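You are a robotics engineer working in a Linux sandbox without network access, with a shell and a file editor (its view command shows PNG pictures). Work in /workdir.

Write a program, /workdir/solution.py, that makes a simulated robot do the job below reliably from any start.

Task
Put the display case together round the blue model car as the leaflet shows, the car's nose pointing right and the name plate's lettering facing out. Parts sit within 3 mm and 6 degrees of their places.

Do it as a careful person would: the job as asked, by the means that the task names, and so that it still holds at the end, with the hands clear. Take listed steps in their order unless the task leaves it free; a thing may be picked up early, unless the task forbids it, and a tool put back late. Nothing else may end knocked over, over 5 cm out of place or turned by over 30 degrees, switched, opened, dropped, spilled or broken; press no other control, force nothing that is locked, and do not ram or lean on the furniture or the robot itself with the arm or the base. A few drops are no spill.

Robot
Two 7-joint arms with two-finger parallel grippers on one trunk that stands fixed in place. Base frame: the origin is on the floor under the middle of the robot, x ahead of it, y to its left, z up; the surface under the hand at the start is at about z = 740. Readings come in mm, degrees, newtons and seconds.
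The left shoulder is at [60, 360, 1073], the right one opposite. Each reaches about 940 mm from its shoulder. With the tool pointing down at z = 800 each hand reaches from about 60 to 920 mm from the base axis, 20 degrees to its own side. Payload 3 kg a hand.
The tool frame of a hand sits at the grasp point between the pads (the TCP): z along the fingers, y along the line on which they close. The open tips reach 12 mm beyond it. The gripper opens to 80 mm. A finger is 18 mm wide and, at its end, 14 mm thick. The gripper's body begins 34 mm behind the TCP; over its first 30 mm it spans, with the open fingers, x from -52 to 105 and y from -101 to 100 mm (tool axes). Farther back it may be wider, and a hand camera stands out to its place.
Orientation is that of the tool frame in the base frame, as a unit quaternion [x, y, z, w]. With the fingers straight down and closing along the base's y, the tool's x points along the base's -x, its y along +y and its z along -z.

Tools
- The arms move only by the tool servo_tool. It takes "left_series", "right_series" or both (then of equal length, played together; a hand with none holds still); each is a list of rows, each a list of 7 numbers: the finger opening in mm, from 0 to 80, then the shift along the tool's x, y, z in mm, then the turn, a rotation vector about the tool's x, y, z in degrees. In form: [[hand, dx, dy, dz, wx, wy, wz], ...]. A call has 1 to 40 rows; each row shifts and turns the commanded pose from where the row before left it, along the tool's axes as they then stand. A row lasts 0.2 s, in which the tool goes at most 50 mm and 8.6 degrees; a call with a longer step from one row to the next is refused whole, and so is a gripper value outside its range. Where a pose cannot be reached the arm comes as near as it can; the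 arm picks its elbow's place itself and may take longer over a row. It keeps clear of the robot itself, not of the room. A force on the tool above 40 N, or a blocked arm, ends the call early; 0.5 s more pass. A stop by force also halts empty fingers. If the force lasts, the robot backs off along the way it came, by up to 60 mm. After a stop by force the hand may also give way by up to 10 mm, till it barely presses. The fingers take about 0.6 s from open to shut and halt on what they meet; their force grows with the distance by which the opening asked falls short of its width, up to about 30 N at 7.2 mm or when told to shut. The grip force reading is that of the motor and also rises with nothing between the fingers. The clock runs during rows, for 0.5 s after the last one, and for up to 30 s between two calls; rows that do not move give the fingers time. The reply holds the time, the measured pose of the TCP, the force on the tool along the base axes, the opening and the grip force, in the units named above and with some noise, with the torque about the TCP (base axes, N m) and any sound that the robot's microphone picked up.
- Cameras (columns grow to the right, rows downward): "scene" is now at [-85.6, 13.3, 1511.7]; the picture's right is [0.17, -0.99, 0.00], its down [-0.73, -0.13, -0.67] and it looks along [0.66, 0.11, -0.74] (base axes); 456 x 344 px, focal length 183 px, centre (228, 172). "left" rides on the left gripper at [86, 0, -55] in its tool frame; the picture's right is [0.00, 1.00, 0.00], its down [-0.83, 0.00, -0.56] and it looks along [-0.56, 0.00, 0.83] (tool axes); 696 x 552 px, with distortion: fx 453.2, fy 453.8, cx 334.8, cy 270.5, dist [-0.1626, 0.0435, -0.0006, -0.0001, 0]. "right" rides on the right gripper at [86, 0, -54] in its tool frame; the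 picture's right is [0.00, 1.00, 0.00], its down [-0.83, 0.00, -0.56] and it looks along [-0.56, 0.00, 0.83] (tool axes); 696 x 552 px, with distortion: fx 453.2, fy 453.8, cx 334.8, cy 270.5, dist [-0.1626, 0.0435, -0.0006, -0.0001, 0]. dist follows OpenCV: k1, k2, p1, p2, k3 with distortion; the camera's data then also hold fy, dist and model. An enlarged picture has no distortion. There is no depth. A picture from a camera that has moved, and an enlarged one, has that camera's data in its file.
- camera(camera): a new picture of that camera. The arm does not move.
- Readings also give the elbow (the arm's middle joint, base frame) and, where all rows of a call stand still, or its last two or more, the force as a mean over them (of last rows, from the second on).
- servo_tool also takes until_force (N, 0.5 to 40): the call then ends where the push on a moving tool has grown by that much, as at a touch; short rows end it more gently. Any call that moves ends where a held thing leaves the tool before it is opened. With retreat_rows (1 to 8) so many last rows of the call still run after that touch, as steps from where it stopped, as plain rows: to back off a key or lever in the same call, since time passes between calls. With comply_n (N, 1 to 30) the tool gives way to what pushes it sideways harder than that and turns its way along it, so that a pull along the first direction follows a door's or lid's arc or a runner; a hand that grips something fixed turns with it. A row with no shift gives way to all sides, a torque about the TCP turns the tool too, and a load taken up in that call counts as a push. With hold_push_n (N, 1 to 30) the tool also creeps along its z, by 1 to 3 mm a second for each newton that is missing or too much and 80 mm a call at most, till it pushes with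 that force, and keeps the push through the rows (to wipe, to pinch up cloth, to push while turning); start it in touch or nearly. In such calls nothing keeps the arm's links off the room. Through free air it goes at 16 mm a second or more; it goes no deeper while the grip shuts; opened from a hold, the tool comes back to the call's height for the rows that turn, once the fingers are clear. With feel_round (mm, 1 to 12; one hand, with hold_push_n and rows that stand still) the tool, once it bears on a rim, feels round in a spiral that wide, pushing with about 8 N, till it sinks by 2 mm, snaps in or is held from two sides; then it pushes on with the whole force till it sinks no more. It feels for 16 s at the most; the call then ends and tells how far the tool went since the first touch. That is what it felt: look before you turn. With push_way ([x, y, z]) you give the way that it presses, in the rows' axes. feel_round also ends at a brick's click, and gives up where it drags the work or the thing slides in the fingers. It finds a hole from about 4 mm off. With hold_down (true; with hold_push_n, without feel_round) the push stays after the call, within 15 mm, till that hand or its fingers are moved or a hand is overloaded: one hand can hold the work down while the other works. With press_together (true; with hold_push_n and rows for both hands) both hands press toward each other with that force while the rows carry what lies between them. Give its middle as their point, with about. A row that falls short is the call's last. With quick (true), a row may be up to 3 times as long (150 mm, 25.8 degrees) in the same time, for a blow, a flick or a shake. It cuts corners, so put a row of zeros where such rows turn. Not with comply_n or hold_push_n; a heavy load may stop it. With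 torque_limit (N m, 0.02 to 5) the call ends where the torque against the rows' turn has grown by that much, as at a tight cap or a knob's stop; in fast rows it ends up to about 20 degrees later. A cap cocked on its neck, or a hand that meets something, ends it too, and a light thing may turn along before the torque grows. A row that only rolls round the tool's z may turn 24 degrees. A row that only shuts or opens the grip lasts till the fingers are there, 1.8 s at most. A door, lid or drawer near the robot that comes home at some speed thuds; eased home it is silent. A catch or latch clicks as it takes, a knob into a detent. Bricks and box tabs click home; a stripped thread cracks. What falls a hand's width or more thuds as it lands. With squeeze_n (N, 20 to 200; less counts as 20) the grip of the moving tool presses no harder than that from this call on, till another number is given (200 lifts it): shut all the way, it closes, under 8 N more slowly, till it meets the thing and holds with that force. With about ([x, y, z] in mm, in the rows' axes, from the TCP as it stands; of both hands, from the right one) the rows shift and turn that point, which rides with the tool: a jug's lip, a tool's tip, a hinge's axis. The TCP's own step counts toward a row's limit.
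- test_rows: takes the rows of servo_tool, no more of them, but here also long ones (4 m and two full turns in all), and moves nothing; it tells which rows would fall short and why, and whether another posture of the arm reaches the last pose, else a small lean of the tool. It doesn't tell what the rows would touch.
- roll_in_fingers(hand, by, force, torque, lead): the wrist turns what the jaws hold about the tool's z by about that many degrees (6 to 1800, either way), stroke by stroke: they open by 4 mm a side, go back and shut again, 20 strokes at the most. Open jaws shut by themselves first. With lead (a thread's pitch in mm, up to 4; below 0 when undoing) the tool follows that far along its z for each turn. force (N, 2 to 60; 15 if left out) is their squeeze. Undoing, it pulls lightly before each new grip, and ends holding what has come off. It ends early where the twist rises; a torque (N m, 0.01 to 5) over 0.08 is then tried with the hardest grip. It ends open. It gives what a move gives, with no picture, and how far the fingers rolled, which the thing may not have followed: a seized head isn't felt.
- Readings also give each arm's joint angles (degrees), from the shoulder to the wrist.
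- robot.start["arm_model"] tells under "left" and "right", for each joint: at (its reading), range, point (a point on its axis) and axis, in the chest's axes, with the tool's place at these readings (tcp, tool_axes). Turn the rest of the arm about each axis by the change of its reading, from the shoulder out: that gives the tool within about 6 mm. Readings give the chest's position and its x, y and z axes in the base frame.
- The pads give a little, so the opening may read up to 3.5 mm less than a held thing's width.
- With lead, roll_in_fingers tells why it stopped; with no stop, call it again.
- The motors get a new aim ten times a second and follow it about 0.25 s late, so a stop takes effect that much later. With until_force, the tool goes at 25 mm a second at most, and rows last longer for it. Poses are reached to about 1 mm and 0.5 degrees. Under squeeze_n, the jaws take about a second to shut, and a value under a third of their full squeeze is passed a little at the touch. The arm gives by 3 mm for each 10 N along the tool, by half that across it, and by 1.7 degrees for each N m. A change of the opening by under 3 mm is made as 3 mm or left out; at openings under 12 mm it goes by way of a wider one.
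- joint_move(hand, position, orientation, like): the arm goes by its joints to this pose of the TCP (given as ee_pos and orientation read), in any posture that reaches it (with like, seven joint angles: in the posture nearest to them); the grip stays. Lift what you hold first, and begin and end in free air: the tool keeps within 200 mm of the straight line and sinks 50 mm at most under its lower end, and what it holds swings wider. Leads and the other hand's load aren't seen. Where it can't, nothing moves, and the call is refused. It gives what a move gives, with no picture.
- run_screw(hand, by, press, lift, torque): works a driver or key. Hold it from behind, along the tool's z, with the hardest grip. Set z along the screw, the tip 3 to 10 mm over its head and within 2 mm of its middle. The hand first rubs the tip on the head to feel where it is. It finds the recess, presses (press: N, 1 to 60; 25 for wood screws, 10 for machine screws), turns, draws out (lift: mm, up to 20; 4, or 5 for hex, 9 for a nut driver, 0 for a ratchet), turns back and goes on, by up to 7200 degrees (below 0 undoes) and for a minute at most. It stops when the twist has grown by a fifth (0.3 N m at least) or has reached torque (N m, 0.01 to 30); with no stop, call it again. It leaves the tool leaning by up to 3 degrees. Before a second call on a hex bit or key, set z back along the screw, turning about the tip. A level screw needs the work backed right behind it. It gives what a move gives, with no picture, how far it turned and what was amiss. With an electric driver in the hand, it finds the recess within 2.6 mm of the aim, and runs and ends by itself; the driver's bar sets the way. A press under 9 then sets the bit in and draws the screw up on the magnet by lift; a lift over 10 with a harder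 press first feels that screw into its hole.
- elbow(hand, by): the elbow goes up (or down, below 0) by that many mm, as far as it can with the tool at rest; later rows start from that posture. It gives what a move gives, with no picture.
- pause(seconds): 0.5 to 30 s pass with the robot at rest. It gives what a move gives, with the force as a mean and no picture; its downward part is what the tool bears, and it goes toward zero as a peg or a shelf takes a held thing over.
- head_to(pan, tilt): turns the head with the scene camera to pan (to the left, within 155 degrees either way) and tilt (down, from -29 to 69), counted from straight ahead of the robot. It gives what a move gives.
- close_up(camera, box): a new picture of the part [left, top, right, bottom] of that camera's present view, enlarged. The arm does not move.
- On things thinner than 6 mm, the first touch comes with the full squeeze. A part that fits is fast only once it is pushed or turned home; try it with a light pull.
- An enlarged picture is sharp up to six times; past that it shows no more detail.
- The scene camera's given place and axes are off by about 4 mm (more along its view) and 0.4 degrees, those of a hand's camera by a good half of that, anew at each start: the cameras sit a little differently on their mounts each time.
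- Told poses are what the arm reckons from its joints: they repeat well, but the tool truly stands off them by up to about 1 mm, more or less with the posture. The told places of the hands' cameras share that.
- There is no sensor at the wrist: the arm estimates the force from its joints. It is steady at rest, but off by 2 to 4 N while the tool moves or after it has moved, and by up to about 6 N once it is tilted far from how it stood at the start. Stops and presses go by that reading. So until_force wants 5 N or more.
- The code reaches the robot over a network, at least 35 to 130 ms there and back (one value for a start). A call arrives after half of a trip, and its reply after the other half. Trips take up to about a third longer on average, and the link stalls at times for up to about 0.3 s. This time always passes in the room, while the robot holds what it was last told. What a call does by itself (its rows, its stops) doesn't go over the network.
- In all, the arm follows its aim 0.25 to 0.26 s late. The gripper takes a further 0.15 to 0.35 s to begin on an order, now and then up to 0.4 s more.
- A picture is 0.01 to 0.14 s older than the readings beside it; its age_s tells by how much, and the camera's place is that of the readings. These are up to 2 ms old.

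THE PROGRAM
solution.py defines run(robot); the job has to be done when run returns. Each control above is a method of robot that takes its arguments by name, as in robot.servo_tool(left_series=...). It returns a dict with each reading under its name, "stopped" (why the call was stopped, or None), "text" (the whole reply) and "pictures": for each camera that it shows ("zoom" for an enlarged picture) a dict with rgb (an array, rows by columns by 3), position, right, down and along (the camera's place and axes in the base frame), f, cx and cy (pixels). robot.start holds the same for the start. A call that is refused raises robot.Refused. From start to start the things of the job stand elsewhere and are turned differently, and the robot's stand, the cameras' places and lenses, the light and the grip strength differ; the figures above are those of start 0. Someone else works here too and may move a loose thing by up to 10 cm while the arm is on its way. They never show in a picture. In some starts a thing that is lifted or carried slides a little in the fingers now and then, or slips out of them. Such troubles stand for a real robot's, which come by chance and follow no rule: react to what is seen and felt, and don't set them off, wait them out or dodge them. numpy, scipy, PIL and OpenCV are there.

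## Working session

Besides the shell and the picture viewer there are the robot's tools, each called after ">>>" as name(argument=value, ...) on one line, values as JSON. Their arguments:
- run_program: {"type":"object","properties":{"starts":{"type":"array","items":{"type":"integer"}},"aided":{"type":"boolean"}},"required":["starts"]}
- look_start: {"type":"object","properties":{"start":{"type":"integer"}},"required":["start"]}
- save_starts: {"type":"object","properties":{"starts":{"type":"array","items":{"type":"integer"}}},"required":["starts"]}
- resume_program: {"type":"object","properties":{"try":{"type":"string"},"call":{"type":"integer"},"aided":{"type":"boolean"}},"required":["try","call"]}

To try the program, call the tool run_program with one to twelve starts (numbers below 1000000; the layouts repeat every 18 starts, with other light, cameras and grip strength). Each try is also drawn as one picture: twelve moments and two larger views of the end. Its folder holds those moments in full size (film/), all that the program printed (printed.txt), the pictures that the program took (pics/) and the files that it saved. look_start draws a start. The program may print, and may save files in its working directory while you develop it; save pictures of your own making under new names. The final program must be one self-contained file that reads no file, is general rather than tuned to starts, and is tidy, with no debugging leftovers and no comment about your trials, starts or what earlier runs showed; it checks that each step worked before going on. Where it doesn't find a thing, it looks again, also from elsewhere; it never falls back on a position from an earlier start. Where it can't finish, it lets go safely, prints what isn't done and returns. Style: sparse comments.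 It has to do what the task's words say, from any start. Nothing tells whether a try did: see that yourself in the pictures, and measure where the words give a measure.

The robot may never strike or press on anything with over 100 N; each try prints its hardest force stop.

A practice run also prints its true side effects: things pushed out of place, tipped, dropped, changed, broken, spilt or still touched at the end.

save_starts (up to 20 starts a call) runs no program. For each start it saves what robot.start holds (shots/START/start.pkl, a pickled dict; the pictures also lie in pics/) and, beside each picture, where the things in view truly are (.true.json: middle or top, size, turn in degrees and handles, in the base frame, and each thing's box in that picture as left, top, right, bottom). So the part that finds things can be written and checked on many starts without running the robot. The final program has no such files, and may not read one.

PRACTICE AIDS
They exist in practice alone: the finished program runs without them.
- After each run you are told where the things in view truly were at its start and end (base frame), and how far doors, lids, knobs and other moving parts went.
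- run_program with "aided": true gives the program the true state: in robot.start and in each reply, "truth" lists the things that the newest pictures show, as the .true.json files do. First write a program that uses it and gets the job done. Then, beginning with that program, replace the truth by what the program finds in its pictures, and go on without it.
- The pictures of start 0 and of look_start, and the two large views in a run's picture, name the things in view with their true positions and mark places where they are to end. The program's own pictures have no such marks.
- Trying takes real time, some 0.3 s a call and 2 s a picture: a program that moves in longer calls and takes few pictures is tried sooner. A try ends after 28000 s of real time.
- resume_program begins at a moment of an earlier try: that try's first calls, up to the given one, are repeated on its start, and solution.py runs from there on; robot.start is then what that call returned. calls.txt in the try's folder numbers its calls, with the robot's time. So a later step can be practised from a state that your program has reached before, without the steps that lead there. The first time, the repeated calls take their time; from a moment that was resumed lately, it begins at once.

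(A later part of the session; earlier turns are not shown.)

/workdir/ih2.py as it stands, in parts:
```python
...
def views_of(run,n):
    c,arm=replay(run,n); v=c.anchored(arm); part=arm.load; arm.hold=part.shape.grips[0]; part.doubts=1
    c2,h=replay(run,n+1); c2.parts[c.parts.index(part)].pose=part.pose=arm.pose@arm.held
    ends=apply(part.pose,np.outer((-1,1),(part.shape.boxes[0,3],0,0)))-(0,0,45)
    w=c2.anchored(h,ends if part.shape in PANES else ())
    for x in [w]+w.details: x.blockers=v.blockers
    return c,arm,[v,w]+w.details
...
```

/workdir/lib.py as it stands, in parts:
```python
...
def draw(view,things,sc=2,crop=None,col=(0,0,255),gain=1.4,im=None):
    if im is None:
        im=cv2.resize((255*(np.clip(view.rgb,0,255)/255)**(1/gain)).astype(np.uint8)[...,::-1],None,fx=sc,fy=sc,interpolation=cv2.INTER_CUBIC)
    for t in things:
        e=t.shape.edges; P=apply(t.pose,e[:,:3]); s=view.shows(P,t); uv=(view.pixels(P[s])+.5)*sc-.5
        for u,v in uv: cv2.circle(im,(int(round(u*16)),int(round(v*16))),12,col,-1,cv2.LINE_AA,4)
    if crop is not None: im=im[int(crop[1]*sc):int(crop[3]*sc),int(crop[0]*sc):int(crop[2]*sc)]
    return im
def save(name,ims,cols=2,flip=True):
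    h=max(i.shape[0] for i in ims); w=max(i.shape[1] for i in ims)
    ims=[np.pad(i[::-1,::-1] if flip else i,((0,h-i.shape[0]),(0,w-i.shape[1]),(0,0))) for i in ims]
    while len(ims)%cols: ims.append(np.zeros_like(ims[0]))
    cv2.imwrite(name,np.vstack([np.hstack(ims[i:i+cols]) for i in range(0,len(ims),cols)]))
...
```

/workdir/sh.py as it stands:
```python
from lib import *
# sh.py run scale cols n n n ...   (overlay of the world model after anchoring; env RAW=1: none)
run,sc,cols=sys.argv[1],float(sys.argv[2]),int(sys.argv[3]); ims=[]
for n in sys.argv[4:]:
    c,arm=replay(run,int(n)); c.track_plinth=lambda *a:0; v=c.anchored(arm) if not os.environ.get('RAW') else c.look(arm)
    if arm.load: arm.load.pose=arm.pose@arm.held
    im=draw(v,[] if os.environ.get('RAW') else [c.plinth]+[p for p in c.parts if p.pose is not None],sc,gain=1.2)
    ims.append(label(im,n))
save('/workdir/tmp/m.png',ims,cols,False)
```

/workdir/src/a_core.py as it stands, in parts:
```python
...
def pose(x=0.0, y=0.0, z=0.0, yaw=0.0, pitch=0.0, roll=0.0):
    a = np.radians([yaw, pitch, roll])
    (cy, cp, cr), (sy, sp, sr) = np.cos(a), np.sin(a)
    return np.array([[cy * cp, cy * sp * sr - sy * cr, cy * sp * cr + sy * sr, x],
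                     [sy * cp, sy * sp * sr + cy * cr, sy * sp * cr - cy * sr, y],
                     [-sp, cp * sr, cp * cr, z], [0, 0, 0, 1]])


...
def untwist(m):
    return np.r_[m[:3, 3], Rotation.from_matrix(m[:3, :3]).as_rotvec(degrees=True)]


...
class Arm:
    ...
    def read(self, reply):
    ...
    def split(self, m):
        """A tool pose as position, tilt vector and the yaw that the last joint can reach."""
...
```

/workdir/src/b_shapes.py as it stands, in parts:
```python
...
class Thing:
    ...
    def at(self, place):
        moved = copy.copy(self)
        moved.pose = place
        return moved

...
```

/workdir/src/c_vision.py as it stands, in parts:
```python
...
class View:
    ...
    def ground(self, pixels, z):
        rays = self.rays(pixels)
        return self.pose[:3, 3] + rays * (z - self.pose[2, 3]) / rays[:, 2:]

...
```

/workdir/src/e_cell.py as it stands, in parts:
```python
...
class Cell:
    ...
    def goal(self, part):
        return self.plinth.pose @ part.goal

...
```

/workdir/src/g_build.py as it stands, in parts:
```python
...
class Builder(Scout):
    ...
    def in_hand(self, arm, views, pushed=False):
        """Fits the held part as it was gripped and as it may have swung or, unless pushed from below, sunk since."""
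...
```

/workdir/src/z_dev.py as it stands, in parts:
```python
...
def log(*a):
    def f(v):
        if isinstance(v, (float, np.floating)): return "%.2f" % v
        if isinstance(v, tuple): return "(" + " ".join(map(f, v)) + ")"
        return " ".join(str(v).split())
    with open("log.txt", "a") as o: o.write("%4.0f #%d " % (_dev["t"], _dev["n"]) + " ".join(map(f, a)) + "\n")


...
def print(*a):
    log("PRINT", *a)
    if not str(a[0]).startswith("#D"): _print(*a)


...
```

```bash
cd /workdir; RAW=1 python sh.py 049_start58 1.0 2 96 97 101 104 2>&1 | tail -3; ls runs/049_start58/pics | sed -n 90,120p | tr '\n' ' '
```

```text
1076_right.png 1077_left.json 1077_left.png 1092_right.json 1092_right.png 1093_left.json 1093_left.png 1095_right.json 1095_right.png 1096_left.json 1096_left.png 109_left.json 109_left.png 1104_right.json 1104_right.png 1107_right.json 1107_right.png 1110_right.json 1110_right.png 1115_scene.json 1115_scene.png 112_left.json 112_left.png 115_left.json 115_left.png 119_left.json 119_left.png 122_left.json 122_left.png 134_left.json 134_left.png 
```

View /workdir/tmp/m.png

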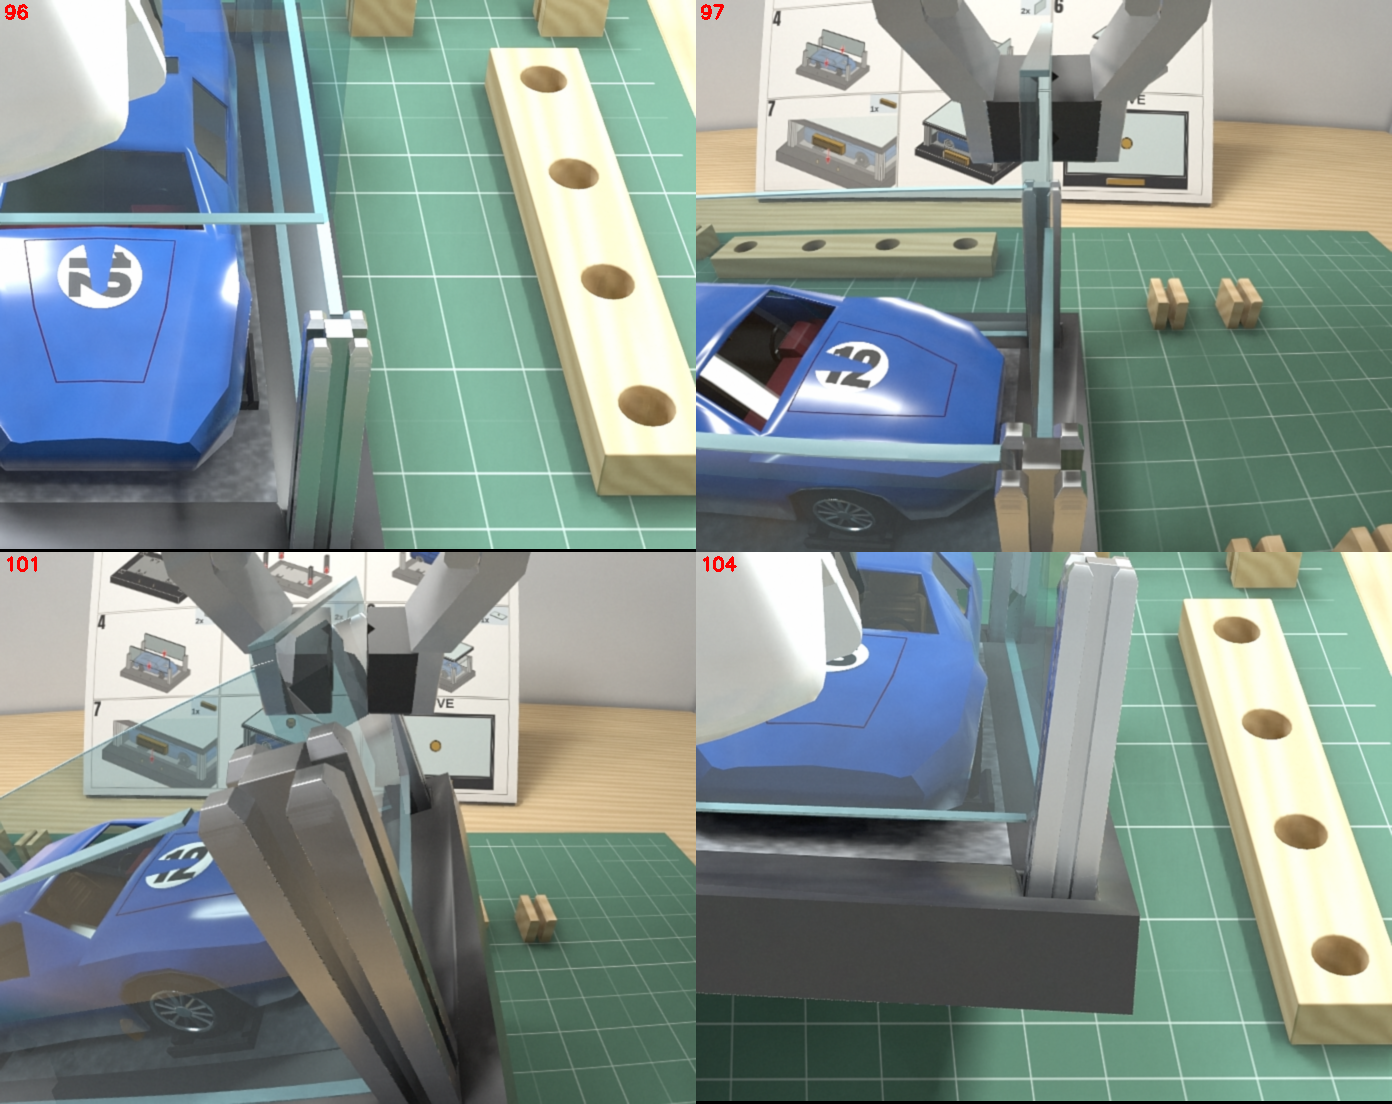

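```bash
cd /workdir; cat lib.py | head -70; cat ih2.py; grep -n "POST\b\|PANE" src/b_shapes.py
```

```text
import glob,pickle,sys,time,os
for _f in sorted(glob.glob('/workdir/src/[a-y]_*.py')): exec(compile(open(_f).read(),_f,'exec'))
np.set_printoptions(precision=2,suppress=True,linewidth=200)
def ld(f): return pickle.load(open(glob.glob(f)[0],'rb'))
def truth(p,name): return [t for t in p['truth'] if name in t['name']]
def draw(view,things,sc=2,crop=None,col=(0,0,255),gain=1.4,im=None):
    if im is None:
        im=cv2.resize((255*(np.clip(view.rgb,0,255)/255)**(1/gain)).astype(np.uint8)[...,::-1],None,fx=sc,fy=sc,interpolation=cv2.INTER_CUBIC)
    for t in things:
        e=t.shape.edges; P=apply(t.pose,e[:,:3]); s=view.shows(P,t); uv=(view.pixels(P[s])+.5)*sc-.5
        for u,v in uv: cv2.circle(im,(int(round(u*16)),int(round(v*16))),12,col,-1,cv2.LINE_AA,4)
    if crop is not None: im=im[int(crop[1]*sc):int(crop[3]*sc),int(crop[0]*sc):int(crop[2]*sc)]
    return im
def save(name,ims,cols=2,flip=True):
    h=max(i.shape[0] for i in ims); w=max(i.shape[1] for i in ims)
    ims=[np.pad(i[::-1,::-1] if flip else i,((0,h-i.shape[0]),(0,w-i.shape[1]),(0,0))) for i in ims]
    while len(ims)%cols: ims.append(np.zeros_like(ims[0]))
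    cv2.imwrite(name,np.vstack([np.hstack(ims[i:i+cols]) for i in range(0,len(ims),cols)]))
def hand_of(p): return Thing(hand_shape(round(p['width'])),p['tool'])
def mount_of(p):
    v=View(p); rel=inv(v.told)@p['tool']
    f=Fit([(v,Thing(PADS,p['tool']))],lambda x:[inv(twist(x))@rel],[2,2,4,.1,.1,.15]); return twist(f.x),f
def view_of(p,m):
    v=View(p,m); v.hands=[Thing(hand_shape(round(w)),T) for T,w in p['arms'].values()] if 'arms' in p else []; return v
def log(*a): print(*a)
class _R: pass
def replay(run,n):
    """cell, arm, view as they were at picture n of a dev run"""
    d=pickle.load(open(glob.glob(f'/workdir/runs/{run}/v{n:03d}.pkl')[0],'rb')); d['rgb']=cv2.imdecode(d['rgb'],1)
    r=_R(); r.start=pickle.load(open('/workdir/shots/0/start.pkl','rb')); c=Builder(r,kit_parts()); c.lay_out(d['kit'])
    for p,(m,s) in zip(c.parts,d['parts']): p.pose,p.seated=m,s
    for a in c.arms:
        a.pose,a.width=d['arms'][a.name]; a.aim=a.pose; a.grip=a.width
        if a.name==d['arm']: arm=a
    arm.mount,arm.offset,arm.white,arm.held=d['mount'],d['offset'],d['white'],d['held']
    arm.load=None if d['load'] is None else c.parts[d['load']]
    if 'plinth' in d: c.plinth.pose=c.studs.pose=d['plinth']
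    k=[n]
    def call(control,**kw):
        if control=='camera': k[0]=n; return {'pictures':{arm.name:d}}
        k[0]+=1; z=pickle.load(open(glob.glob(f'/workdir/runs/{run}/v{k[0]:03d}.pkl')[0],'rb')); z['rgb']=cv2.imdecode(z['rgb'],1); return {'pictures':{'zoom':z}}
    arm.call=call
    c.d=d
    return c,arm
def keep(*a): pass
def label(im,t,flip=True):
    im=np.ascontiguousarray(im[::-1,::-1]); cv2.putText(im,t,(4,18),0,.6,(0,0,255),2); return im
def verdict(*a): pass
from lib import *
import lib
# ih2.py RUN n(own view) : in-hand fit overlay (red = before, green = after)
def views_of(run,n):
    c,arm=replay(run,n); v=c.anchored(arm); part=arm.load; arm.hold=part.shape.grips[0]; part.doubts=1
    c2,h=replay(run,n+1); c2.parts[c.parts.index(part)].pose=part.pose=arm.pose@arm.held
    ends=apply(part.pose,np.outer((-1,1),(part.shape.boxes[0,3],0,0)))-(0,0,45)
    w=c2.anchored(h,ends if part.shape in PANES else ())
    for x in [w]+w.details: x.blockers=v.blockers
    return c,arm,[v,w]+w.details
if __name__=='__main__':
  ims=[]; lib.log=lambda *a:0
  for n in sys.argv[2:]:
    c,arm,views=views_of(sys.argv[1],int(n)); f=c.in_hand(arm,views,bool(os.environ.get("PUSH"))); part=arm.load
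    print(n,f.matches,untwist(f.held@inv(arm.held)))
    for v in views:
        im=draw(v,[part.at(arm.pose@arm.held)],.7,gain=1.2); im=draw(v,[part.at(arm.pose@f.held)],.7,col=(0,255,0),im=im); ims.append(label(im,n))
  save('tmp/m.png',ims,4,False)
237:POST, CAR, LID, PLATE = post_shape(), car_shape(), lid_shape(), plate_shape()
238:PANES = LONG_PANE, SHORT_PANE = pane_shape(106.6), pane_shape(50.6)
239:RACKED = POST, LONG_PANE, SHORT_PANE
```

```bash
cd /workdir; RAW=1 python sh.py 049_start58 1.0 2 94 95 98 99 2>&1 | tail -3
```

```text
(no output)
```

View /workdir/tmp/m.png

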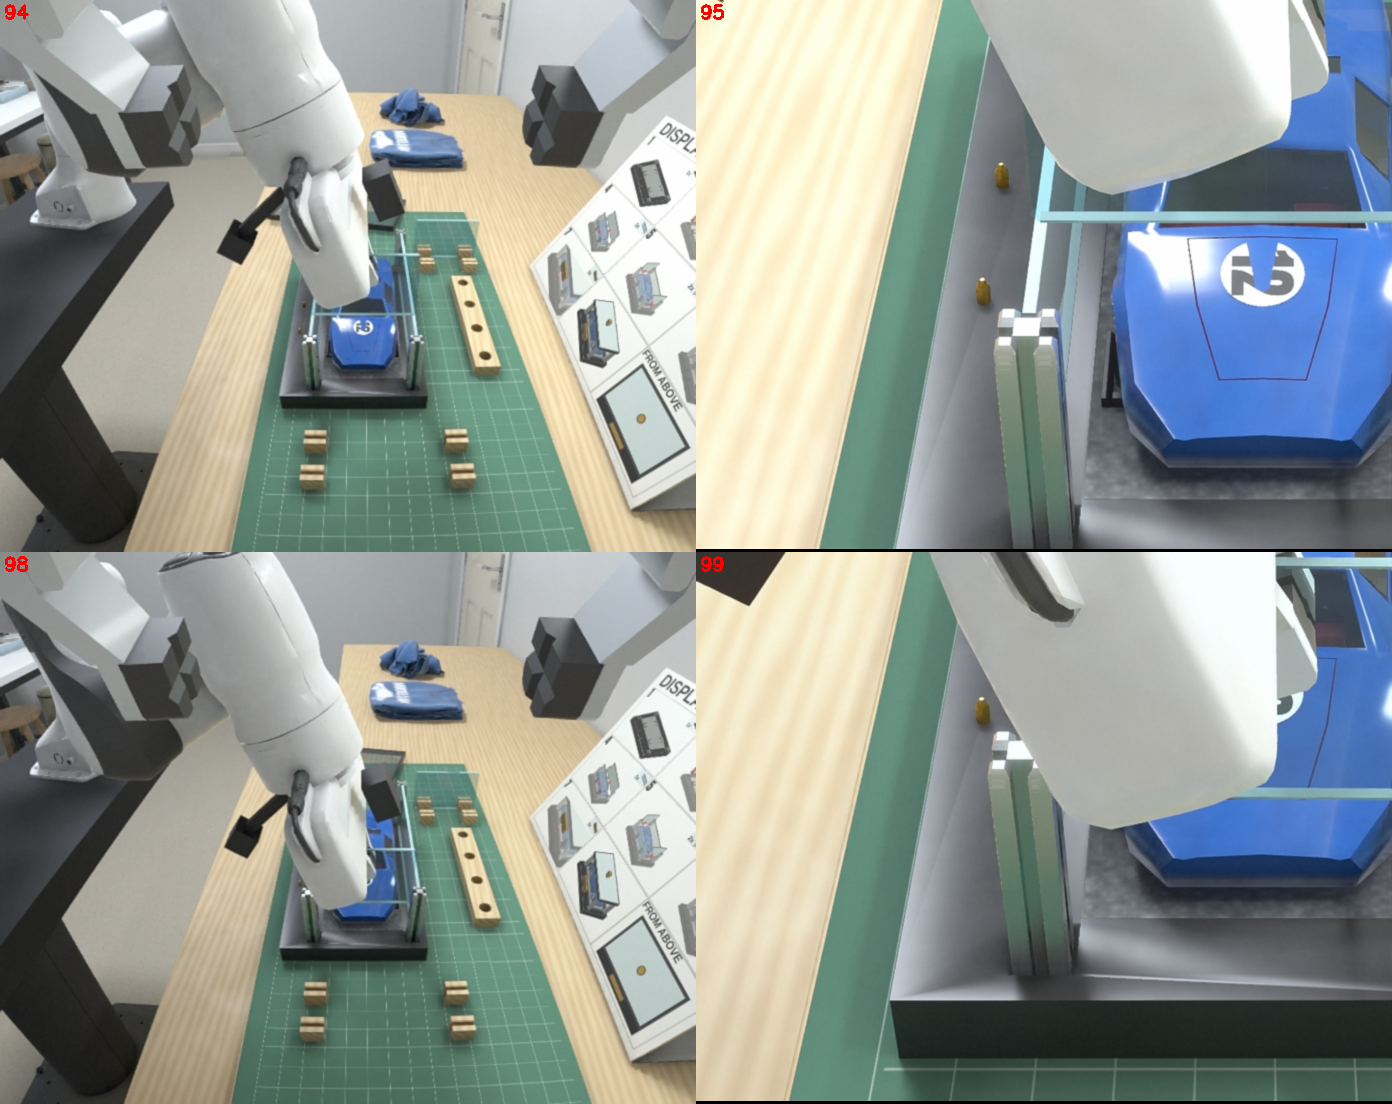

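```bash
cd /workdir; grep -n "plan short" runs/049_start58/log.txt | cut -c1-250; sed -n '/^def post_shape/,/^def car_shape/p;/^def pane_shape/,/^def lid_shape/p' src/b_shapes.py; python - <<'E'
from lib import *
import lib
from ih2 import views_of
lib.log=lambda *a:0
ims=[]
c,arm,views=views_of('049_start58',97)
part=arm.load
for v,crop in ((views[0],(230,30,470,552)),(views[3],(0,0,696,552))):
    sc=2 if v is views[0] else 1.2
    im=draw(v,[part.at(arm.pose@arm.held)]+c.parts[:4],sc,gain=1.2,crop=crop)
    ims.append(im)
    ims.append(draw(v,[],sc,gain=1.2,crop=crop))
cv2.imwrite('tmp/m.png',np.hstack([np.pad(i[::-1,::-1],((0,1044-i.shape[0]),(0,0),(0,0))) for i in ims[:3]]))
print(untwist(inv(c.goal(part))@arm.pose@arm.held), arm.split(arm.pose))
E
```

```text
166: 417 #87 plan short pane left 0.80 0.73 [751.83 111.15 806.08 0.07 -22. 0. 0.17] [ 8.24 0. 20.4 0. 22. 0. ]
216: 533 #121 plan short pane left 0.50 0.27 [751.71 151.15 806.08 0.02 -8. 0. 0.17] [ 3.06 0. 21.79 0. 8. 0. ]
249: 658 #144 plan short pane left 1.96 4.00 [456.87 -27.9 758.73 0.94 -5.82 0. -69.95] [35. 0. 13. 90. 0. -0.]
def post_shape():
    long_edges = [((i * x, j * y, -41), (i * x, j * y, 41)) for i, j in SIGNS for x, y in ((7, 7), (7, 2), (2, 7))]
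    ends = [line for z in (-43.3, 43.3) for line in outline(box(3, 3, (z, z)), 0.6)]
    tips = [line for z in (-43.3, 43.3) for i, j in SIGNS
            for line in outline(box((3.2 * i, 5.9 * i), (3.2 * j, 5.9 * j), (z, z)), 0.6)]
    grips = [Grip(tool(0, 0, 27, 0, lean), 14, 26, abs(lean) / 30) for lean in (0, 8, -8, 15, -15, 22, -22, 30, -30)]
    grips += [Grip(tool(-back * side, 0, z, 0, lean * side), 14, opening, lean / 30 + back / 10 + 8 - opening / 3.25)
              for z, leans in ((27, (45, 60, 75, 90, 102, 115, 130)), (3, (60, 75, 90, 115))) for lean in leans for side in (1, -1)
              for back in (0, 6.5, 9.5) for opening in (26, 20)]
    return Shape([box(7, 7, 43.5)], [dots(long_edges, 6), dots(ends, 1.2), dots(tips, 0.8)],
                 [box((2 * i, 7 * i), (2 * j, 7 * j), 41.5) for i, j in SIGNS] + [box(3, 3, 43.3)],
                 {"grey": grid((-4, 4), (-4, 4), (-36, -18, 0, 18, 36))}, [pose(pitch=90), pose()],
                 [pose(yaw=yaw, roll=roll) for roll in (0, 180) for yaw in (0, 90, 180, 270)], grips, True, sure=0.38)


def pane_shape(half):
def pane_shape(half):
    strips = [box(half - 1.8, 1.7, (z, z)) for z in (-33.6, 33.8)]
    strips = [box(half - 1.8, 1.7, (z, z)) for z in (-33.6, 33.8)]
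    long_edges = [((-b[3], y, b[2]), (b[3], y, b[2])) for b in strips for y in (-1.7, 1.7)]
    long_edges = [((-b[3], y, b[2]), (b[3], y, b[2])) for b in strips for y in (-1.7, 1.7)]
    tips = [((i * b[3], -0.9, b[2]), (i * b[3], 0.9, b[2])) for b in strips for i in (-1, 1)]
    tips = [((i * b[3], -0.9, b[2]), (i * b[3], 0.9, b[2])) for b in strips for i in (-1, 1)]
    places = (0, -24, 24) if half < 60 else (0, -30, 30, -65, 65)
    places = (0, -24, 24) if half < 60 else (0, -30, 30, -65, 65)
    grips = [Grip(tool(x, 0, 22, 0, lean), 3, 14, abs(lean) / 30 + abs(x) / 25)
    grips = [Grip(tool(x, 0, 22, 0, lean), 3, 14, abs(lean) / 30 + abs(x) / 25)
             for x in places for lean in (0, 8, -8, 15, -15, 22, -22, 35, -35)]
             for x in places for lean in (0, 8, -8, 15, -15, 22, -22, 35, -35)]
    grips += [Grip(tool(x, 0, 22, 0, lean) @ pose(roll=-skew), 3, 14 + 0.7 * abs(skew), 1.5 + abs(x) / 25 + abs(skew) / 8, skew)
    grips += [Grip(tool(x, 0, 22, 0, lean) @ pose(roll=-skew), 3, 14 + 0.7 * abs(skew), 1.5 + abs(x) / 25 + abs(skew) / 8, skew)
              for x in places for lean in (0, 22, -22) for skew in (14, -14, 28, -28)]
              for x in places for lean in (0, 22, -22) for skew in (14, -14, 28, -28)]
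    grips += [Grip(pose(pitch=90) @ tool(0, 0, half - 8, 0, lean), 3, 16, 4) for lean in (0, 30, -30, 55, -55)]
    grips += [Grip(pose(pitch=90) @ tool(0, 0, half - 8, 0, lean), 3, 16, 4) for lean in (0, 30, -30, 55, -55)]
    grips += [Grip(pose(roll=90 + roll) @ pose(x, pitch=-lean) @ tool(z=back - abs(roll) / 2), 68 - abs(roll) / 6, opening,
    grips += [Grip(pose(roll=90 + roll) @ pose(x, pitch=-lean) @ tool(z=back - abs(roll) / 2), 68 - abs(roll) / 6, opening,
                   20 - opening / 5 + abs(abs(x) - 35) / 30 + abs(roll) / 5 + abs(lean) / 15, 0, 6)
                   20 - opening / 5 + abs(abs(x) - 35) / 30 + abs(roll) / 5 + abs(lean) / 15, 0, 6)
              for x in (0, 35, -35, 65, -65, 95, -95) if abs(x) < half for opening in (80, 75) for roll in (0, 8, -8, 16, -16)
              for x in (0, 35, -35, 65, -65, 95, -95) if abs(x) < half for opening in (80, 75) for roll in (0, 8, -8, 16, -16)
              for lean, back in ((0, 13), (25, 8), (-25, 8), (50, 6), (-50, 6))]
              for lean, back in ((0, 13), (25, 8), (-25, 8), (50, 6), (-50, 6))]
    shape = Shape([box(half, 1.5, 34)], [dots(long_edges, half / 14), dots(tips, 0.4)],
    shape = Shape([box(half, 1.5, 34)], [dots(long_edges, half / 14), dots(tips, 0.4)],
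                  [box(half - 1.8, 1.9, (32.4 * s, 33.4 * s)) for s in (-1, 1)],
                  [box(half - 1.8, 1.9, (32.4 * s, 33.4 * s)) for s in (-1, 1)],
                  {"cyan": grid(np.linspace(6 - half, half - 6, 10), (0,), (-33.7, 33.7))}, [pose(roll=90), pose()],
                  {"cyan": grid(np.linspace(6 - half, half - 6, 10), (0,), (-33.7, 33.7))}, [pose(roll=90), pose()],
                  [pose(), pose(yaw=180), pose(roll=180), pose(pitch=180)], grips)
                  [pose(), pose(yaw=180), pose(roll=180), pose(pitch=180)], grips)
    shape.fallen = copy.copy(shape)
    shape.fallen = copy.copy(shape)
    ends = [((x, 0, -30), (x, 0, 30)) for x in (-half, half)]
    ends = [((x, 0, -30), (x, 0, 30)) for x in (-half, half)]
    shape.fallen.edges, shape.fallen.rough = np.vstack([dots(long_edges, half / 10), dots(ends, 3)]), 0.6
    shape.fallen.edges, shape.fallen.rough = np.vstack([dots(long_edges, half / 10), dots(ends, 3)]), 0.6
    return shape
    return shape




def car_shape():
def car_shape():
    lines = (mirrored([(13.5, 0, 22.8), (13.4, 23, 21.8), (33.3, 28.1, 10.9), (33.3, 0, 11.7)])
             + mirrored([(-21, 0, 24), (-21, 22.6, 23), (-34.8, 23.1, 19.2), (-34.7, 0, 20.3)])
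             + mirrored([(13.1, 35.1, 9), (-20.6, 36.6, 11.8), (-20.8, 26.5, 22.5), (13.1, 25.8, 21.8)])
             + mirrored([(93.8, 0, -5.5), (93.6, 22.1, -6.7), (81.5, 32.2, 0.5), (54, 36.1, 9.1), (33.6, 36.2, 9.2)])
             + mirrored([(-94.1, 0, 11.6), (-94.1, 32.3, 9.4), (-80.7, 37.4, 12.5), (-35.6, 38.5, 13.5)]))
    grips = [Grip(tool(2, 0, 12, yaw, lean), 77, 80, abs(lean) / 15 + (yaw == 0))
             for yaw in (180, 0) for lean in (0, 8, -8, 15, -15)]
    grips += [Grip(pose(-4, 0, 2, roll=roll) @ tool(0, 0, 14, yaw), 44, 70, 5) for roll in (90, -90) for yaw in (0, 180)]
    return Shape([box((-94, 80), 41, (-24, 6)), box((80, 94), 36, (-24, 0)), box((-94, 62), 41, (6, 13)),
                  box((-75, 33), 35, (13, 17)), box((-40, 25), 28, (17, 24))],
                 [dots(lines, 3.5), dots(arc(11, pose(49.2, 0, 9, pitch=9), 140), 2)],
                 [box((-85, 30), 32, (-18, 7)), box((30, 80), 28, (-18, -2)), box((-20, 12), 22, (7, 20))],
                 {"blue": np.vstack([grid((-85, -60, 60, 75), (-24, 24), (3,)), grid((-10, 5), (-14, 14), (23,))])},
                 [pose(), pose(roll=90), pose(roll=-90)], grips=grips, opaque=True, rough=0.4, sure=0.55)


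def lid_shape():
[ 0.91 -1.1  54.27 -0.34  0.54 -1.26] [ 619.45 -145.06  881.84   -0.88  -21.81   -0.     -1.25]
```

View /workdir/tmp/m.png

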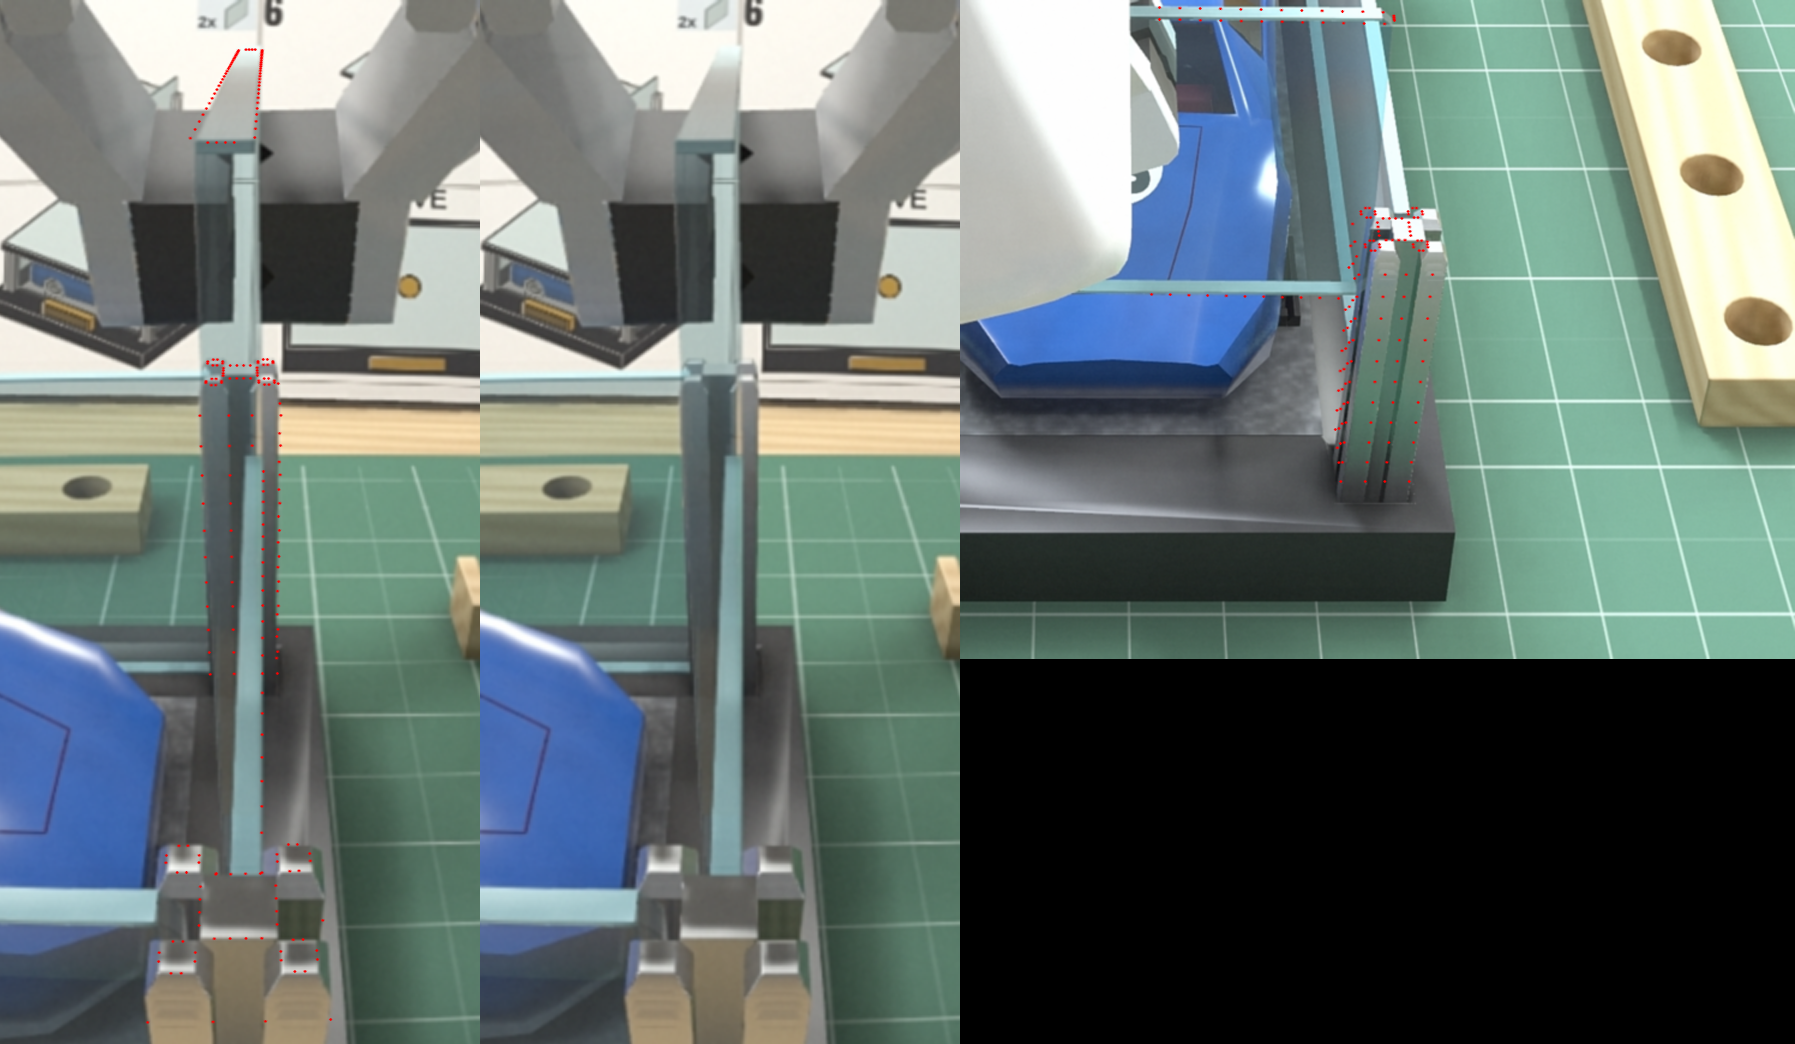

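```bash
cd /workdir; cat > t43.py <<'E'
import re,glob,sys,numpy as np
def arrs(l): return [np.array(a.split(),float) for a in re.findall(r'\[([^\[\]]*)\]',l)]
for f in sorted(glob.glob('runs/049*/log.txt')):
    L=open(f).read().split('\n')
    for i,l in enumerate(L):
        if ' entered ' in l:
            own=L[i-2]; hel=L[i-1]
            j=max(k for k in range(i) if ' inspect ' in L[k])
            ins=arrs(L[j]); a0=L[j-2]
            k=0 if 'long' in l else 1
            print(f[5:16],l.split()[1],l.split()[3],'own0',a0.split()[4],a0.split()[5],'sp %.2f'%arrs(a0)[1][k],'corr',ins[2],'own1',own.split()[4],own.split()[5],arrs(own)[0][:3],'hel',hel.split()[5],L[j-1].split()[5], 'n%+.1f %+.1f'%(ins[2][k],arrs(own)[0][k]))
E
python t43.py | cut -c1-200
```

```text
049_start48 #63 long own0 275 0.58 sp 0.14 corr [ 0.03 -0.55  0.4 ] own1 237 0.60 [-0.03 -0.09  0.09] hel 0.63 0.60 n+0.0 -0.0
049_start48 #77 long own0 275 0.65 sp 0.11 corr [-0.02 -0.36  0.23] own1 268 0.60 [ 0.02 -0.43  0.44] hel 0.67 0.60 n-0.0 +0.0
049_start48 #91 short own0 313 0.58 sp 0.13 corr [-0.24  0.28  0.51] own1 226 0.60 [-0.05  0.24  0.42] hel 0.65 0.61 n+0.3 +0.2
049_start48 #105 short own0 304 0.51 sp 0.13 corr [-0.12  0.22  0.24] own1 214 0.58 [0.02 0.2  0.07] hel 0.61 0.62 n+0.2 +0.2
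049_start49 #65 long own0 277 0.68 sp 0.11 corr [ 0.06 -1.1   0.53] own1 273 0.65 [ 0.04 -1.1   0.46] hel 0.68 0.66 n+0.1 +0.0
049_start49 #79 long own0 232 0.65 sp 0.12 corr [ 0.02 -0.67  0.36] own1 270 0.63 [ 0.12 -0.75  0.1 ] hel 0.70 0.66 n+0.0 +0.1
049_start49 #93 short own0 300 0.58 sp 0.15 corr [-0.56  0.08  0.38] own1 222 0.62 [-0.37  0.61  0.52] hel 0.61 0.55 n+0.1 +0.6
049_start49 #107 short own0 297 0.54 sp 0.14 corr [-0.36  0.29  0.51] own1 216 0.64 [-0.19  0.27  0.59] hel 0.56 0.58 n+0.3 +0.3
049_start50 #95 long own0 312 0.69 sp 0.11 corr [ 0.06 -0.03  0.55] own1 284 0.69 [ 0.19  0.06 -0.05] hel 0.80 0.77 n+0.1 +0.2
049_start50 #109 long own0 277 0.73 sp 0.11 corr [0.25 0.3  0.53] own1 254 0.72 [-0.1   0.38  0.57] hel 0.63 0.62 n+0.2 -0.1
049_start50 #123 short own0 165 0.68 sp 0.24 corr [0.06 0.27 0.12] own1 209 0.65 [-0.77  0.25  0.4 ] hel 0.65 0.61 n+0.3 +0.2
049_start50 #137 short own0 186 0.71 sp 0.19 corr [-0.42  0.13  0.04] own1 253 0.59 [0.02 0.31 0.18] hel 0.64 0.66 n+0.1 +0.3
049_start51 #78 long own0 192 0.74 sp 0.23 corr [ 0.3  -0.76  0.83] own1 177 0.72 [ 0.03 -0.24  0.63] hel 0.62 0.62 n+0.3 +0.0
049_start51 #92 long own0 218 0.74 sp 0.16 corr [ 0.14 -0.75  0.27] own1 240 0.75 [-0.01 -0.26  0.43] hel 0.63 0.57 n+0.1 -0.0
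049_start51 #106 short own0 167 0.66 sp 0.25 corr [-0.73  0.18  0.18] own1 211 0.63 [-0.49  0.49  0.18] hel 0.70 0.70 n+0.2 +0.5
049_start51 #120 short own0 207 0.64 sp 0.17 corr [-0.19  0.39  0.31] own1 243 0.59 [0.4  0.68 0.06] hel 0.66 0.67 n+0.4 +0.7
049_start52 #91 long own0 271 0.58 sp 0.14 corr [ 0.21 -0.34  0.64] own1 295 0.62 [ 0.18 -0.42  0.46] hel 0.68 0.68 n+0.2 +0.2
049_start52 #105 long own0 229 0.59 sp 0.12 corr [ 0.02 -0.    0.36] own1 266 0.61 [ 0.04 -0.34  0.68] hel 0.52 0.61 n+0.0 +0.0
049_start52 #119 short own0 319 0.54 sp 0.13 corr [-0.4   0.15 -0.27] own1 227 0.55 [-0.19  0.08 -0.83] hel 0.59 0.50 n+0.1 +0.1
049_start52 #133 short own0 304 0.51 sp 0.14 corr [-0.09  0.13  0.16] own1 224 0.57 [-0.54  0.12  0.35] hel 0.58 0.57 n+0.1 +0.1
049_start53 #68 long own0 268 0.78 sp 0.14 corr [0.18 0.36 0.61] own1 289 0.74 [0.21 0.75 0.72] hel 0.76 0.75 n+0.2 +0.2
049_start53 #82 long own0 276 0.67 sp 0.11 corr [-0.07  0.32 -0.11] own1 253 0.69 [-0.18 -0.65 -0.09] hel 0.68 0.64 n-0.1 -0.2
049_start53 #96 short own0 311 0.57 sp 0.14 corr [0.34 0.1  1.11] own1 228 0.64 [ 0.26 -0.05  1.45] hel 0.64 0.57 n+0.1 -0.1
049_start53 #110 short own0 294 0.65 sp 0.14 corr [-0.07  0.36  0.58] own1 217 0.70 [-0.56  0.12  0.55] hel 0.60 0.61 n+0.4 +0.1
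049_start54 #68 long own0 279 0.75 sp 0.13 corr [0.39 0.06 1.19] own1 290 0.71 [0.33 0.22 0.9 ] hel 0.80 0.77 n+0.4 +0.3
049_start54 #82 long own0 281 0.74 sp 0.09 corr [ 0.08 -0.    0.29] own1 284 0.65 [-0.26 -0.41  0.37] hel 0.58 0.67 n+0.1 -0.3
049_start54 #96 short own0 325 0.54 sp 0.12 corr [0.21 0.12 0.43] own1 225 0.66 [-0.08  0.2   0.44] hel 0.68 0.60 n+0.1 +0.2
049_start54 #110 short own0 320 0.60 sp 0.13 corr [-0.23  0.13  0.56] own1 222 0.67 [-0.27  0.05  0.8 ] hel 0.66 0.64 n+0.1 +0.1
049_start55 #68 long own0 274 0.74 sp 0.11 corr [0.04 0.34 0.49] own1 269 0.72 [-0.17  0.61  0.8 ] hel 0.76 0.71 n+0.0 -0.2
049_start55 #82 long own0 229 0.73 sp 0.11 corr [-0.03  0.34  0.13] own1 231 0.68 [-0.17  0.91 -0.01] hel 0.70 0.70 n-0.0 -0.2
049_start55 #96 short own0 320 0.75 sp 0.12 corr [0.89 0.21 1.11] own1 234 0.73 [ 0.49 -0.02  0.67] hel 0.66 0.67 n+0.2 -0.0
049_start55 #110 short own0 302 0.66 sp 0.13 corr [-0.2   0.3   0.55] own1 226 0.71 [-0.26 -0.12  0.78] hel 0.67 0.67 n+0.3 -0.1
049_start56 #88 long own0 326 0.70 sp 0.11 corr [0.11 0.45 0.58] own1 306 0.68 [0.06 0.3  0.48] hel 0.81 0.78 n+0.1 +0.1
049_start56 #102 long own0 275 0.70 sp 0.12 corr [ 0.13 -0.01  0.47] own1 243 0.73 [-0.02 -0.27  0.24] hel 0.61 0.64 n+0.1 -0.0
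049_start56 #116 short own0 169 0.58 sp 0.28 corr [-0.29 -0.    0.52] own1 251 0.59 [-0.5  -0.14  0.83] hel 0.69 0.62 n-0.0 -0.1
049_start56 #130 short own0 244 0.64 sp 0.17 corr [-0.33  0.17  0.32] own1 253 0.62 [-0.51 -0.16  0.11] hel 0.64 0.66 n+0.2 -0.2
049_start57 #70 long own0 230 0.68 sp 0.13 corr [0.25 0.55 0.7 ] own1 226 0.62 [0.32 1.07 0.32] hel 0.68 0.67 n+0.2 +0.3
049_start57 #84 long own0 275 0.68 sp 0.11 corr [0.06 0.77 0.36] own1 272 0.61 [-0.06  0.07 -0.04] hel 0.70 0.61 n+0.1 -0.1
049_start57 #98 short own0 196 0.78 sp 0.17 corr [-0.78  0.22  0.81] own1 242 0.69 [-0.64  0.36  0.56] hel 0.67 0.65 n+0.2 +0.4
049_start57 #112 short own0 262 0.61 sp 0.15 corr [-0.29  0.42  0.95] own1 234 0.60 [-0.3   0.32  0.81] hel 0.58 0.56 n+0.4 +0.3
049_start58 #72 long own0 274 0.72 sp 0.12 corr [0.19 0.65 0.47] own1 275 0.72 [0.33 0.47 0.28] hel 0.70 0.68 n+0.2 +0.3
049_start58 #86 long own0 229 0.70 sp 0.12 corr [0.06 0.36 0.32] own1 272 0.71 [0.09 0.84 0.35] hel 0.79 0.69 n+0.1 +0.1
049_start58 #100 short own0 133 0.77 sp 0.55 corr [0.59 2.29 1.39] own1 205 0.56 [-1.06  2.88  2.87] hel 0.54 0.67 n+2.3 +2.9
049_start58 #134 short own0 262 0.78 sp 0.14 corr [-0.36  0.31  0.6 ] own1 221 0.74 [-0.69  0.39  1.05] hel 0.67 0.65 n+0.3 +0.4
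049_start58 #160 short own0 362 0.54 sp 0.11 corr [-0.01 -0.03  0.84] own1 275 0.53 [0.01 0.   0.46] hel 0.45 0.45 n-0.0 +0.0
049_start59 #100 long own0 269 0.68 sp 0.13 corr [ 0.33 -0.27  0.7 ] own1 292 0.67 [ 0.34 -0.05  0.85] hel 0.79 0.76 n+0.3 +0.3
049_start59 #114 long own0 215 0.67 sp 0.16 corr [0.15 0.05 0.67] own1 208 0.65 [0.45 0.89 1.1 ] hel 0.57 0.65 n+0.1 +0.5
049_start59 #126 long own0 257 0.60 sp 0.14 corr [ 0.23 -0.16  0.86] own1 148 0.72 [0.07 0.4  0.6 ] hel 0.64 0.65 n+0.2 +0.1
049_start59 #140 short own0 162 0.72 sp 0.26 corr [-0.73  0.08  0.55] own1 217 0.64 [-0.8   0.32  0.58] hel 0.67 0.66 n+0.1 +0.3
049_start59 #154 short own0 198 0.68 sp 0.18 corr [-0.59  0.08  0.16] own1 236 0.61 [-0.47 -0.01  0.36] hel 0.64 0.66 n+0.1 -0.0
```

```bash
cd /workdir; cat src/c_vision.py | sed -n 95,185p
```

```text
        sideways = normals[:, ::-1] * (1, -1)
        strip = np.array([self.sample((pixels + k * sideways)[:, None] + steps[:, None] * normals[:, None])
                          for k in (-2, -1, 0, 1, 2)])
        line = strip.mean(0)
        slope = np.linalg.norm(line[:, 2:] - line[:, :-2], axis=2)
        skew = np.linalg.norm(strip[3:].sum(0) - strip[:2].sum(0), axis=2)[:, 1:-1] / 6
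        level = np.linalg.norm(line[:, 1:-1], axis=2) + 40
        a, b, c = slope[:, :-2], slope[:, 1:-1], slope[:, 2:]
        contrast = (np.maximum(slope - 2 * skew, 0) / level)[:, 1:-1]
        weight = np.where((b > a) & (b >= c), contrast ** 2 / (contrast ** 2 + 0.03 ** 2), 0)
        offset = steps[2:-2] + 0.25 * np.clip((a - c) / np.minimum(a - 2 * b + c, -1e-6), -1, 1)
        best = np.argsort(-weight, 1)[:, :most]
        return np.take_along_axis(offset, best, 1), np.take_along_axis(weight, best, 1)


class Fit:
    """Moves model edges onto picture edges.

    sights are (view, thing) pairs. vary(x) gives for each the pose of the thing in the camera's
    frame; x starts from zero and is expected within about sigma.
    """

    def __init__(self, sights, vary, sigma, starts=40):
        self.sights, self.vary, self.sigma = sights, vary, np.asarray(sigma, float)
        self.u = np.zeros(len(self.sigma))
        self.match, self.least, self.count, self.spread, self.matches = 0.0, 0.0, 0, self.sigma, np.zeros(len(sights))
        for n in (starts, 1, 1):
            self.step(n)
        self.x = self.u * self.sigma

    def step(self, starts):
        nudges = np.vstack([np.zeros(len(self.u)), np.eye(len(self.u)) * 0.01])
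        poses = [self.vary((self.u + d) * self.sigma) for d in nudges]
        slopes, offsets, weights, owners = [], [], [], []
        for i, (view, thing) in enumerate(self.sights):
            placed = thing.at(view.pose @ poses[0][i])
            edges = thing.shape.edges
            edges = edges[view.shows(apply(placed.pose, edges[:, :3]), placed)]
            if len(edges) < 3:
                continue
            uv = np.array([view.project(apply(p[i], edges[:, :3])) for p in poses])
            normals = unit(view.project(apply(poses[0][i], edges[:, :3] + edges[:, 3:])) - uv[0])[:, ::-1] * (1, -1)
            slope = ((uv[1:] - uv[0]) * normals).sum(2).T / 0.01
            blur = np.hypot(1, thing.shape.rough * view.focal[0] / apply(poses[0][i], edges[:, :3])[:, 2:])
            reach = np.clip(2.5 * np.median(np.linalg.norm(slope, axis=1)), 5, 40) if starts > 1 else 3 * np.median(blur) + 1
            offset, weight = view.crossings(uv[0], normals, round(reach), 8 if starts > 1 else 3)
            slopes.append(slope / blur), offsets.append(offset / blur), weights.append(weight)
            owners += [i] * len(slope)
        if not slopes:
            return
        slope, offset, weight = map(np.vstack, (slopes, offsets, weights))
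        rng = np.random.default_rng(0)
        d = np.vstack([np.zeros(len(self.u)), 1.2 * rng.standard_normal((40 * starts - 40, len(self.u)))])
        coarse = np.clip(0.25 * np.median(np.linalg.norm(slope, axis=1)), 1.5, 4) if starts > 1 else 1.0
        if starts > 1:
            some = rng.permutation(len(slope))[:120]
            miss = offset[some] - (d @ slope[some].T)[..., None]
            score = (weight[some] / (1 + (miss / coarse) ** 2)).max(2).mean(1) - 0.004 * (d ** 2).sum(1)
            d = d[np.r_[0, np.argsort(-score)[:starts]]]
        for width in np.geomspace(coarse, 0.8, 10 if starts > 1 else 5):
            miss = offset - (d @ slope.T)[..., None]
            near = weight * np.exp(-0.5 * (miss / width) ** 2)
            share = near / (near.sum(2, keepdims=True) + 0.2) / (2 * width) ** 2
            normal = (share.sum(2)[:, None] * slope.T) @ slope + np.eye(len(self.u))
            pull = (share * miss).sum(2) @ slope - self.u - d
            d = d + np.linalg.solve(normal, pull[..., None])[..., 0]
        match = near.max(2).mean(1)
        best = np.argmax(match - 0.004 * ((self.u + d) ** 2).sum(1))
        self.u, self.match, self.count = self.u + d[best], match[best], len(slope)
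        counts = np.bincount(owners, minlength=len(self.sights))
        self.matches = np.bincount(owners, near[best].max(1), len(self.sights)) / np.maximum(counts, 1)
        self.least = self.matches[counts > 12].min(initial=self.match)
        self.spread = np.sqrt(np.diag(np.linalg.inv(normal[best]))) * self.sigma


def locate(thing, views, sigma, pivot=None, starts=20, slack=1.2):
    """The thing's pose refined in the views.

    sigma holds shifts and turns in the pivot's frame; earlier views may be off from the last by slack.
    """
    pivot = thing.pose if pivot is None else pivot
    rest = inv(pivot) @ thing.pose
    before = [inv(view.pose) @ pivot for view in views]

    def vary(x):
        place = twist(x) @ rest
        return [shifted(m @ place, off) for m, off in zip(before, np.r_[x[6:], 0, 0, 0].reshape(-1, 3))]

    fit = Fit([(view, thing) for view in views], vary, np.r_[sigma, [slack] * (3 * len(views) - 3)], starts)
    fit.pose = pivot @ twist(fit.x) @ rest
    return fit
```

```bash
cd /workdir; python - <<'E'
from lib import *
import lib
from ih2 import views_of
ims=[]
for n in (93,97):
    c,arm,views=views_of('049_start58',n)
    part=arm.load
    print(n,untwist(inv(c.goal(part))@arm.pose@arm.held), views[0].doubt, views[0].ground([views[0].centre], c.kit[2,3])[0]-c.kit[:3,3], views[1].pose[:3,3]-c.kit[:3,3], untwist(inv(c.kit)@c.plinth.pose))
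    f=c.in_hand(arm,views,n==97); print(f.matches,f.x)
    if n==93:
      for v in (views[0],views[2],views[3]):
        ims.append(draw(v,[part.at(arm.pose@arm.held)]+c.parts[:4]+[c.plinth],1,gain=1.2))
save('tmp/m.png',ims,3)
E
```

```text
anchor left 133 0.7739982708611981 [ 0.06 -0.09 -0.31 -0.09 -0.14  0.04] [0.51 0.55 0.42]
anchor right 924 0.670986529336686 [-2.17  1.35  1.43  0.25  0.12  0.13] [0.11 0.19 0.34]
93 [  0.34   0.14 100.27  -0.18  -0.01  -0.03] [1.21 1.3  1.04] [ 175.89 -112.72    0.  ] [   6.69 -442.73  381.65] [-0.  0.  0.  0.  0.  0.]
[0.57 0.51 0.75 0.95] [ 0.21 -0.18 -0.18 -0.14  0.35 -0.21  0.59  2.27  1.39 -0.38]
anchor left 205 0.5593575988775107 [-1.06  2.88  2.87  0.21 -0.19  0.88] [0.45 0.14 0.25]
anchor right 830 0.5438386726457111 [ 0.79 -1.7   2.28  0.09 -0.2  -0.31] [0.15 0.21 0.39]
97 [ 0.91 -1.1  54.27 -0.34  0.54 -1.26] [1.1  0.47 0.69] [ 105.92 -116.52    0.  ] [   9.91 -440.36  380.18] [-0.  0.  0.  0.  0.  0.]
[0.72 0.85 0.7  0.77] [ 1.4  -0.12 -0.33 -0.05 -0.5  -0.02 -0.65  0.2   0.36 -0.32]
```

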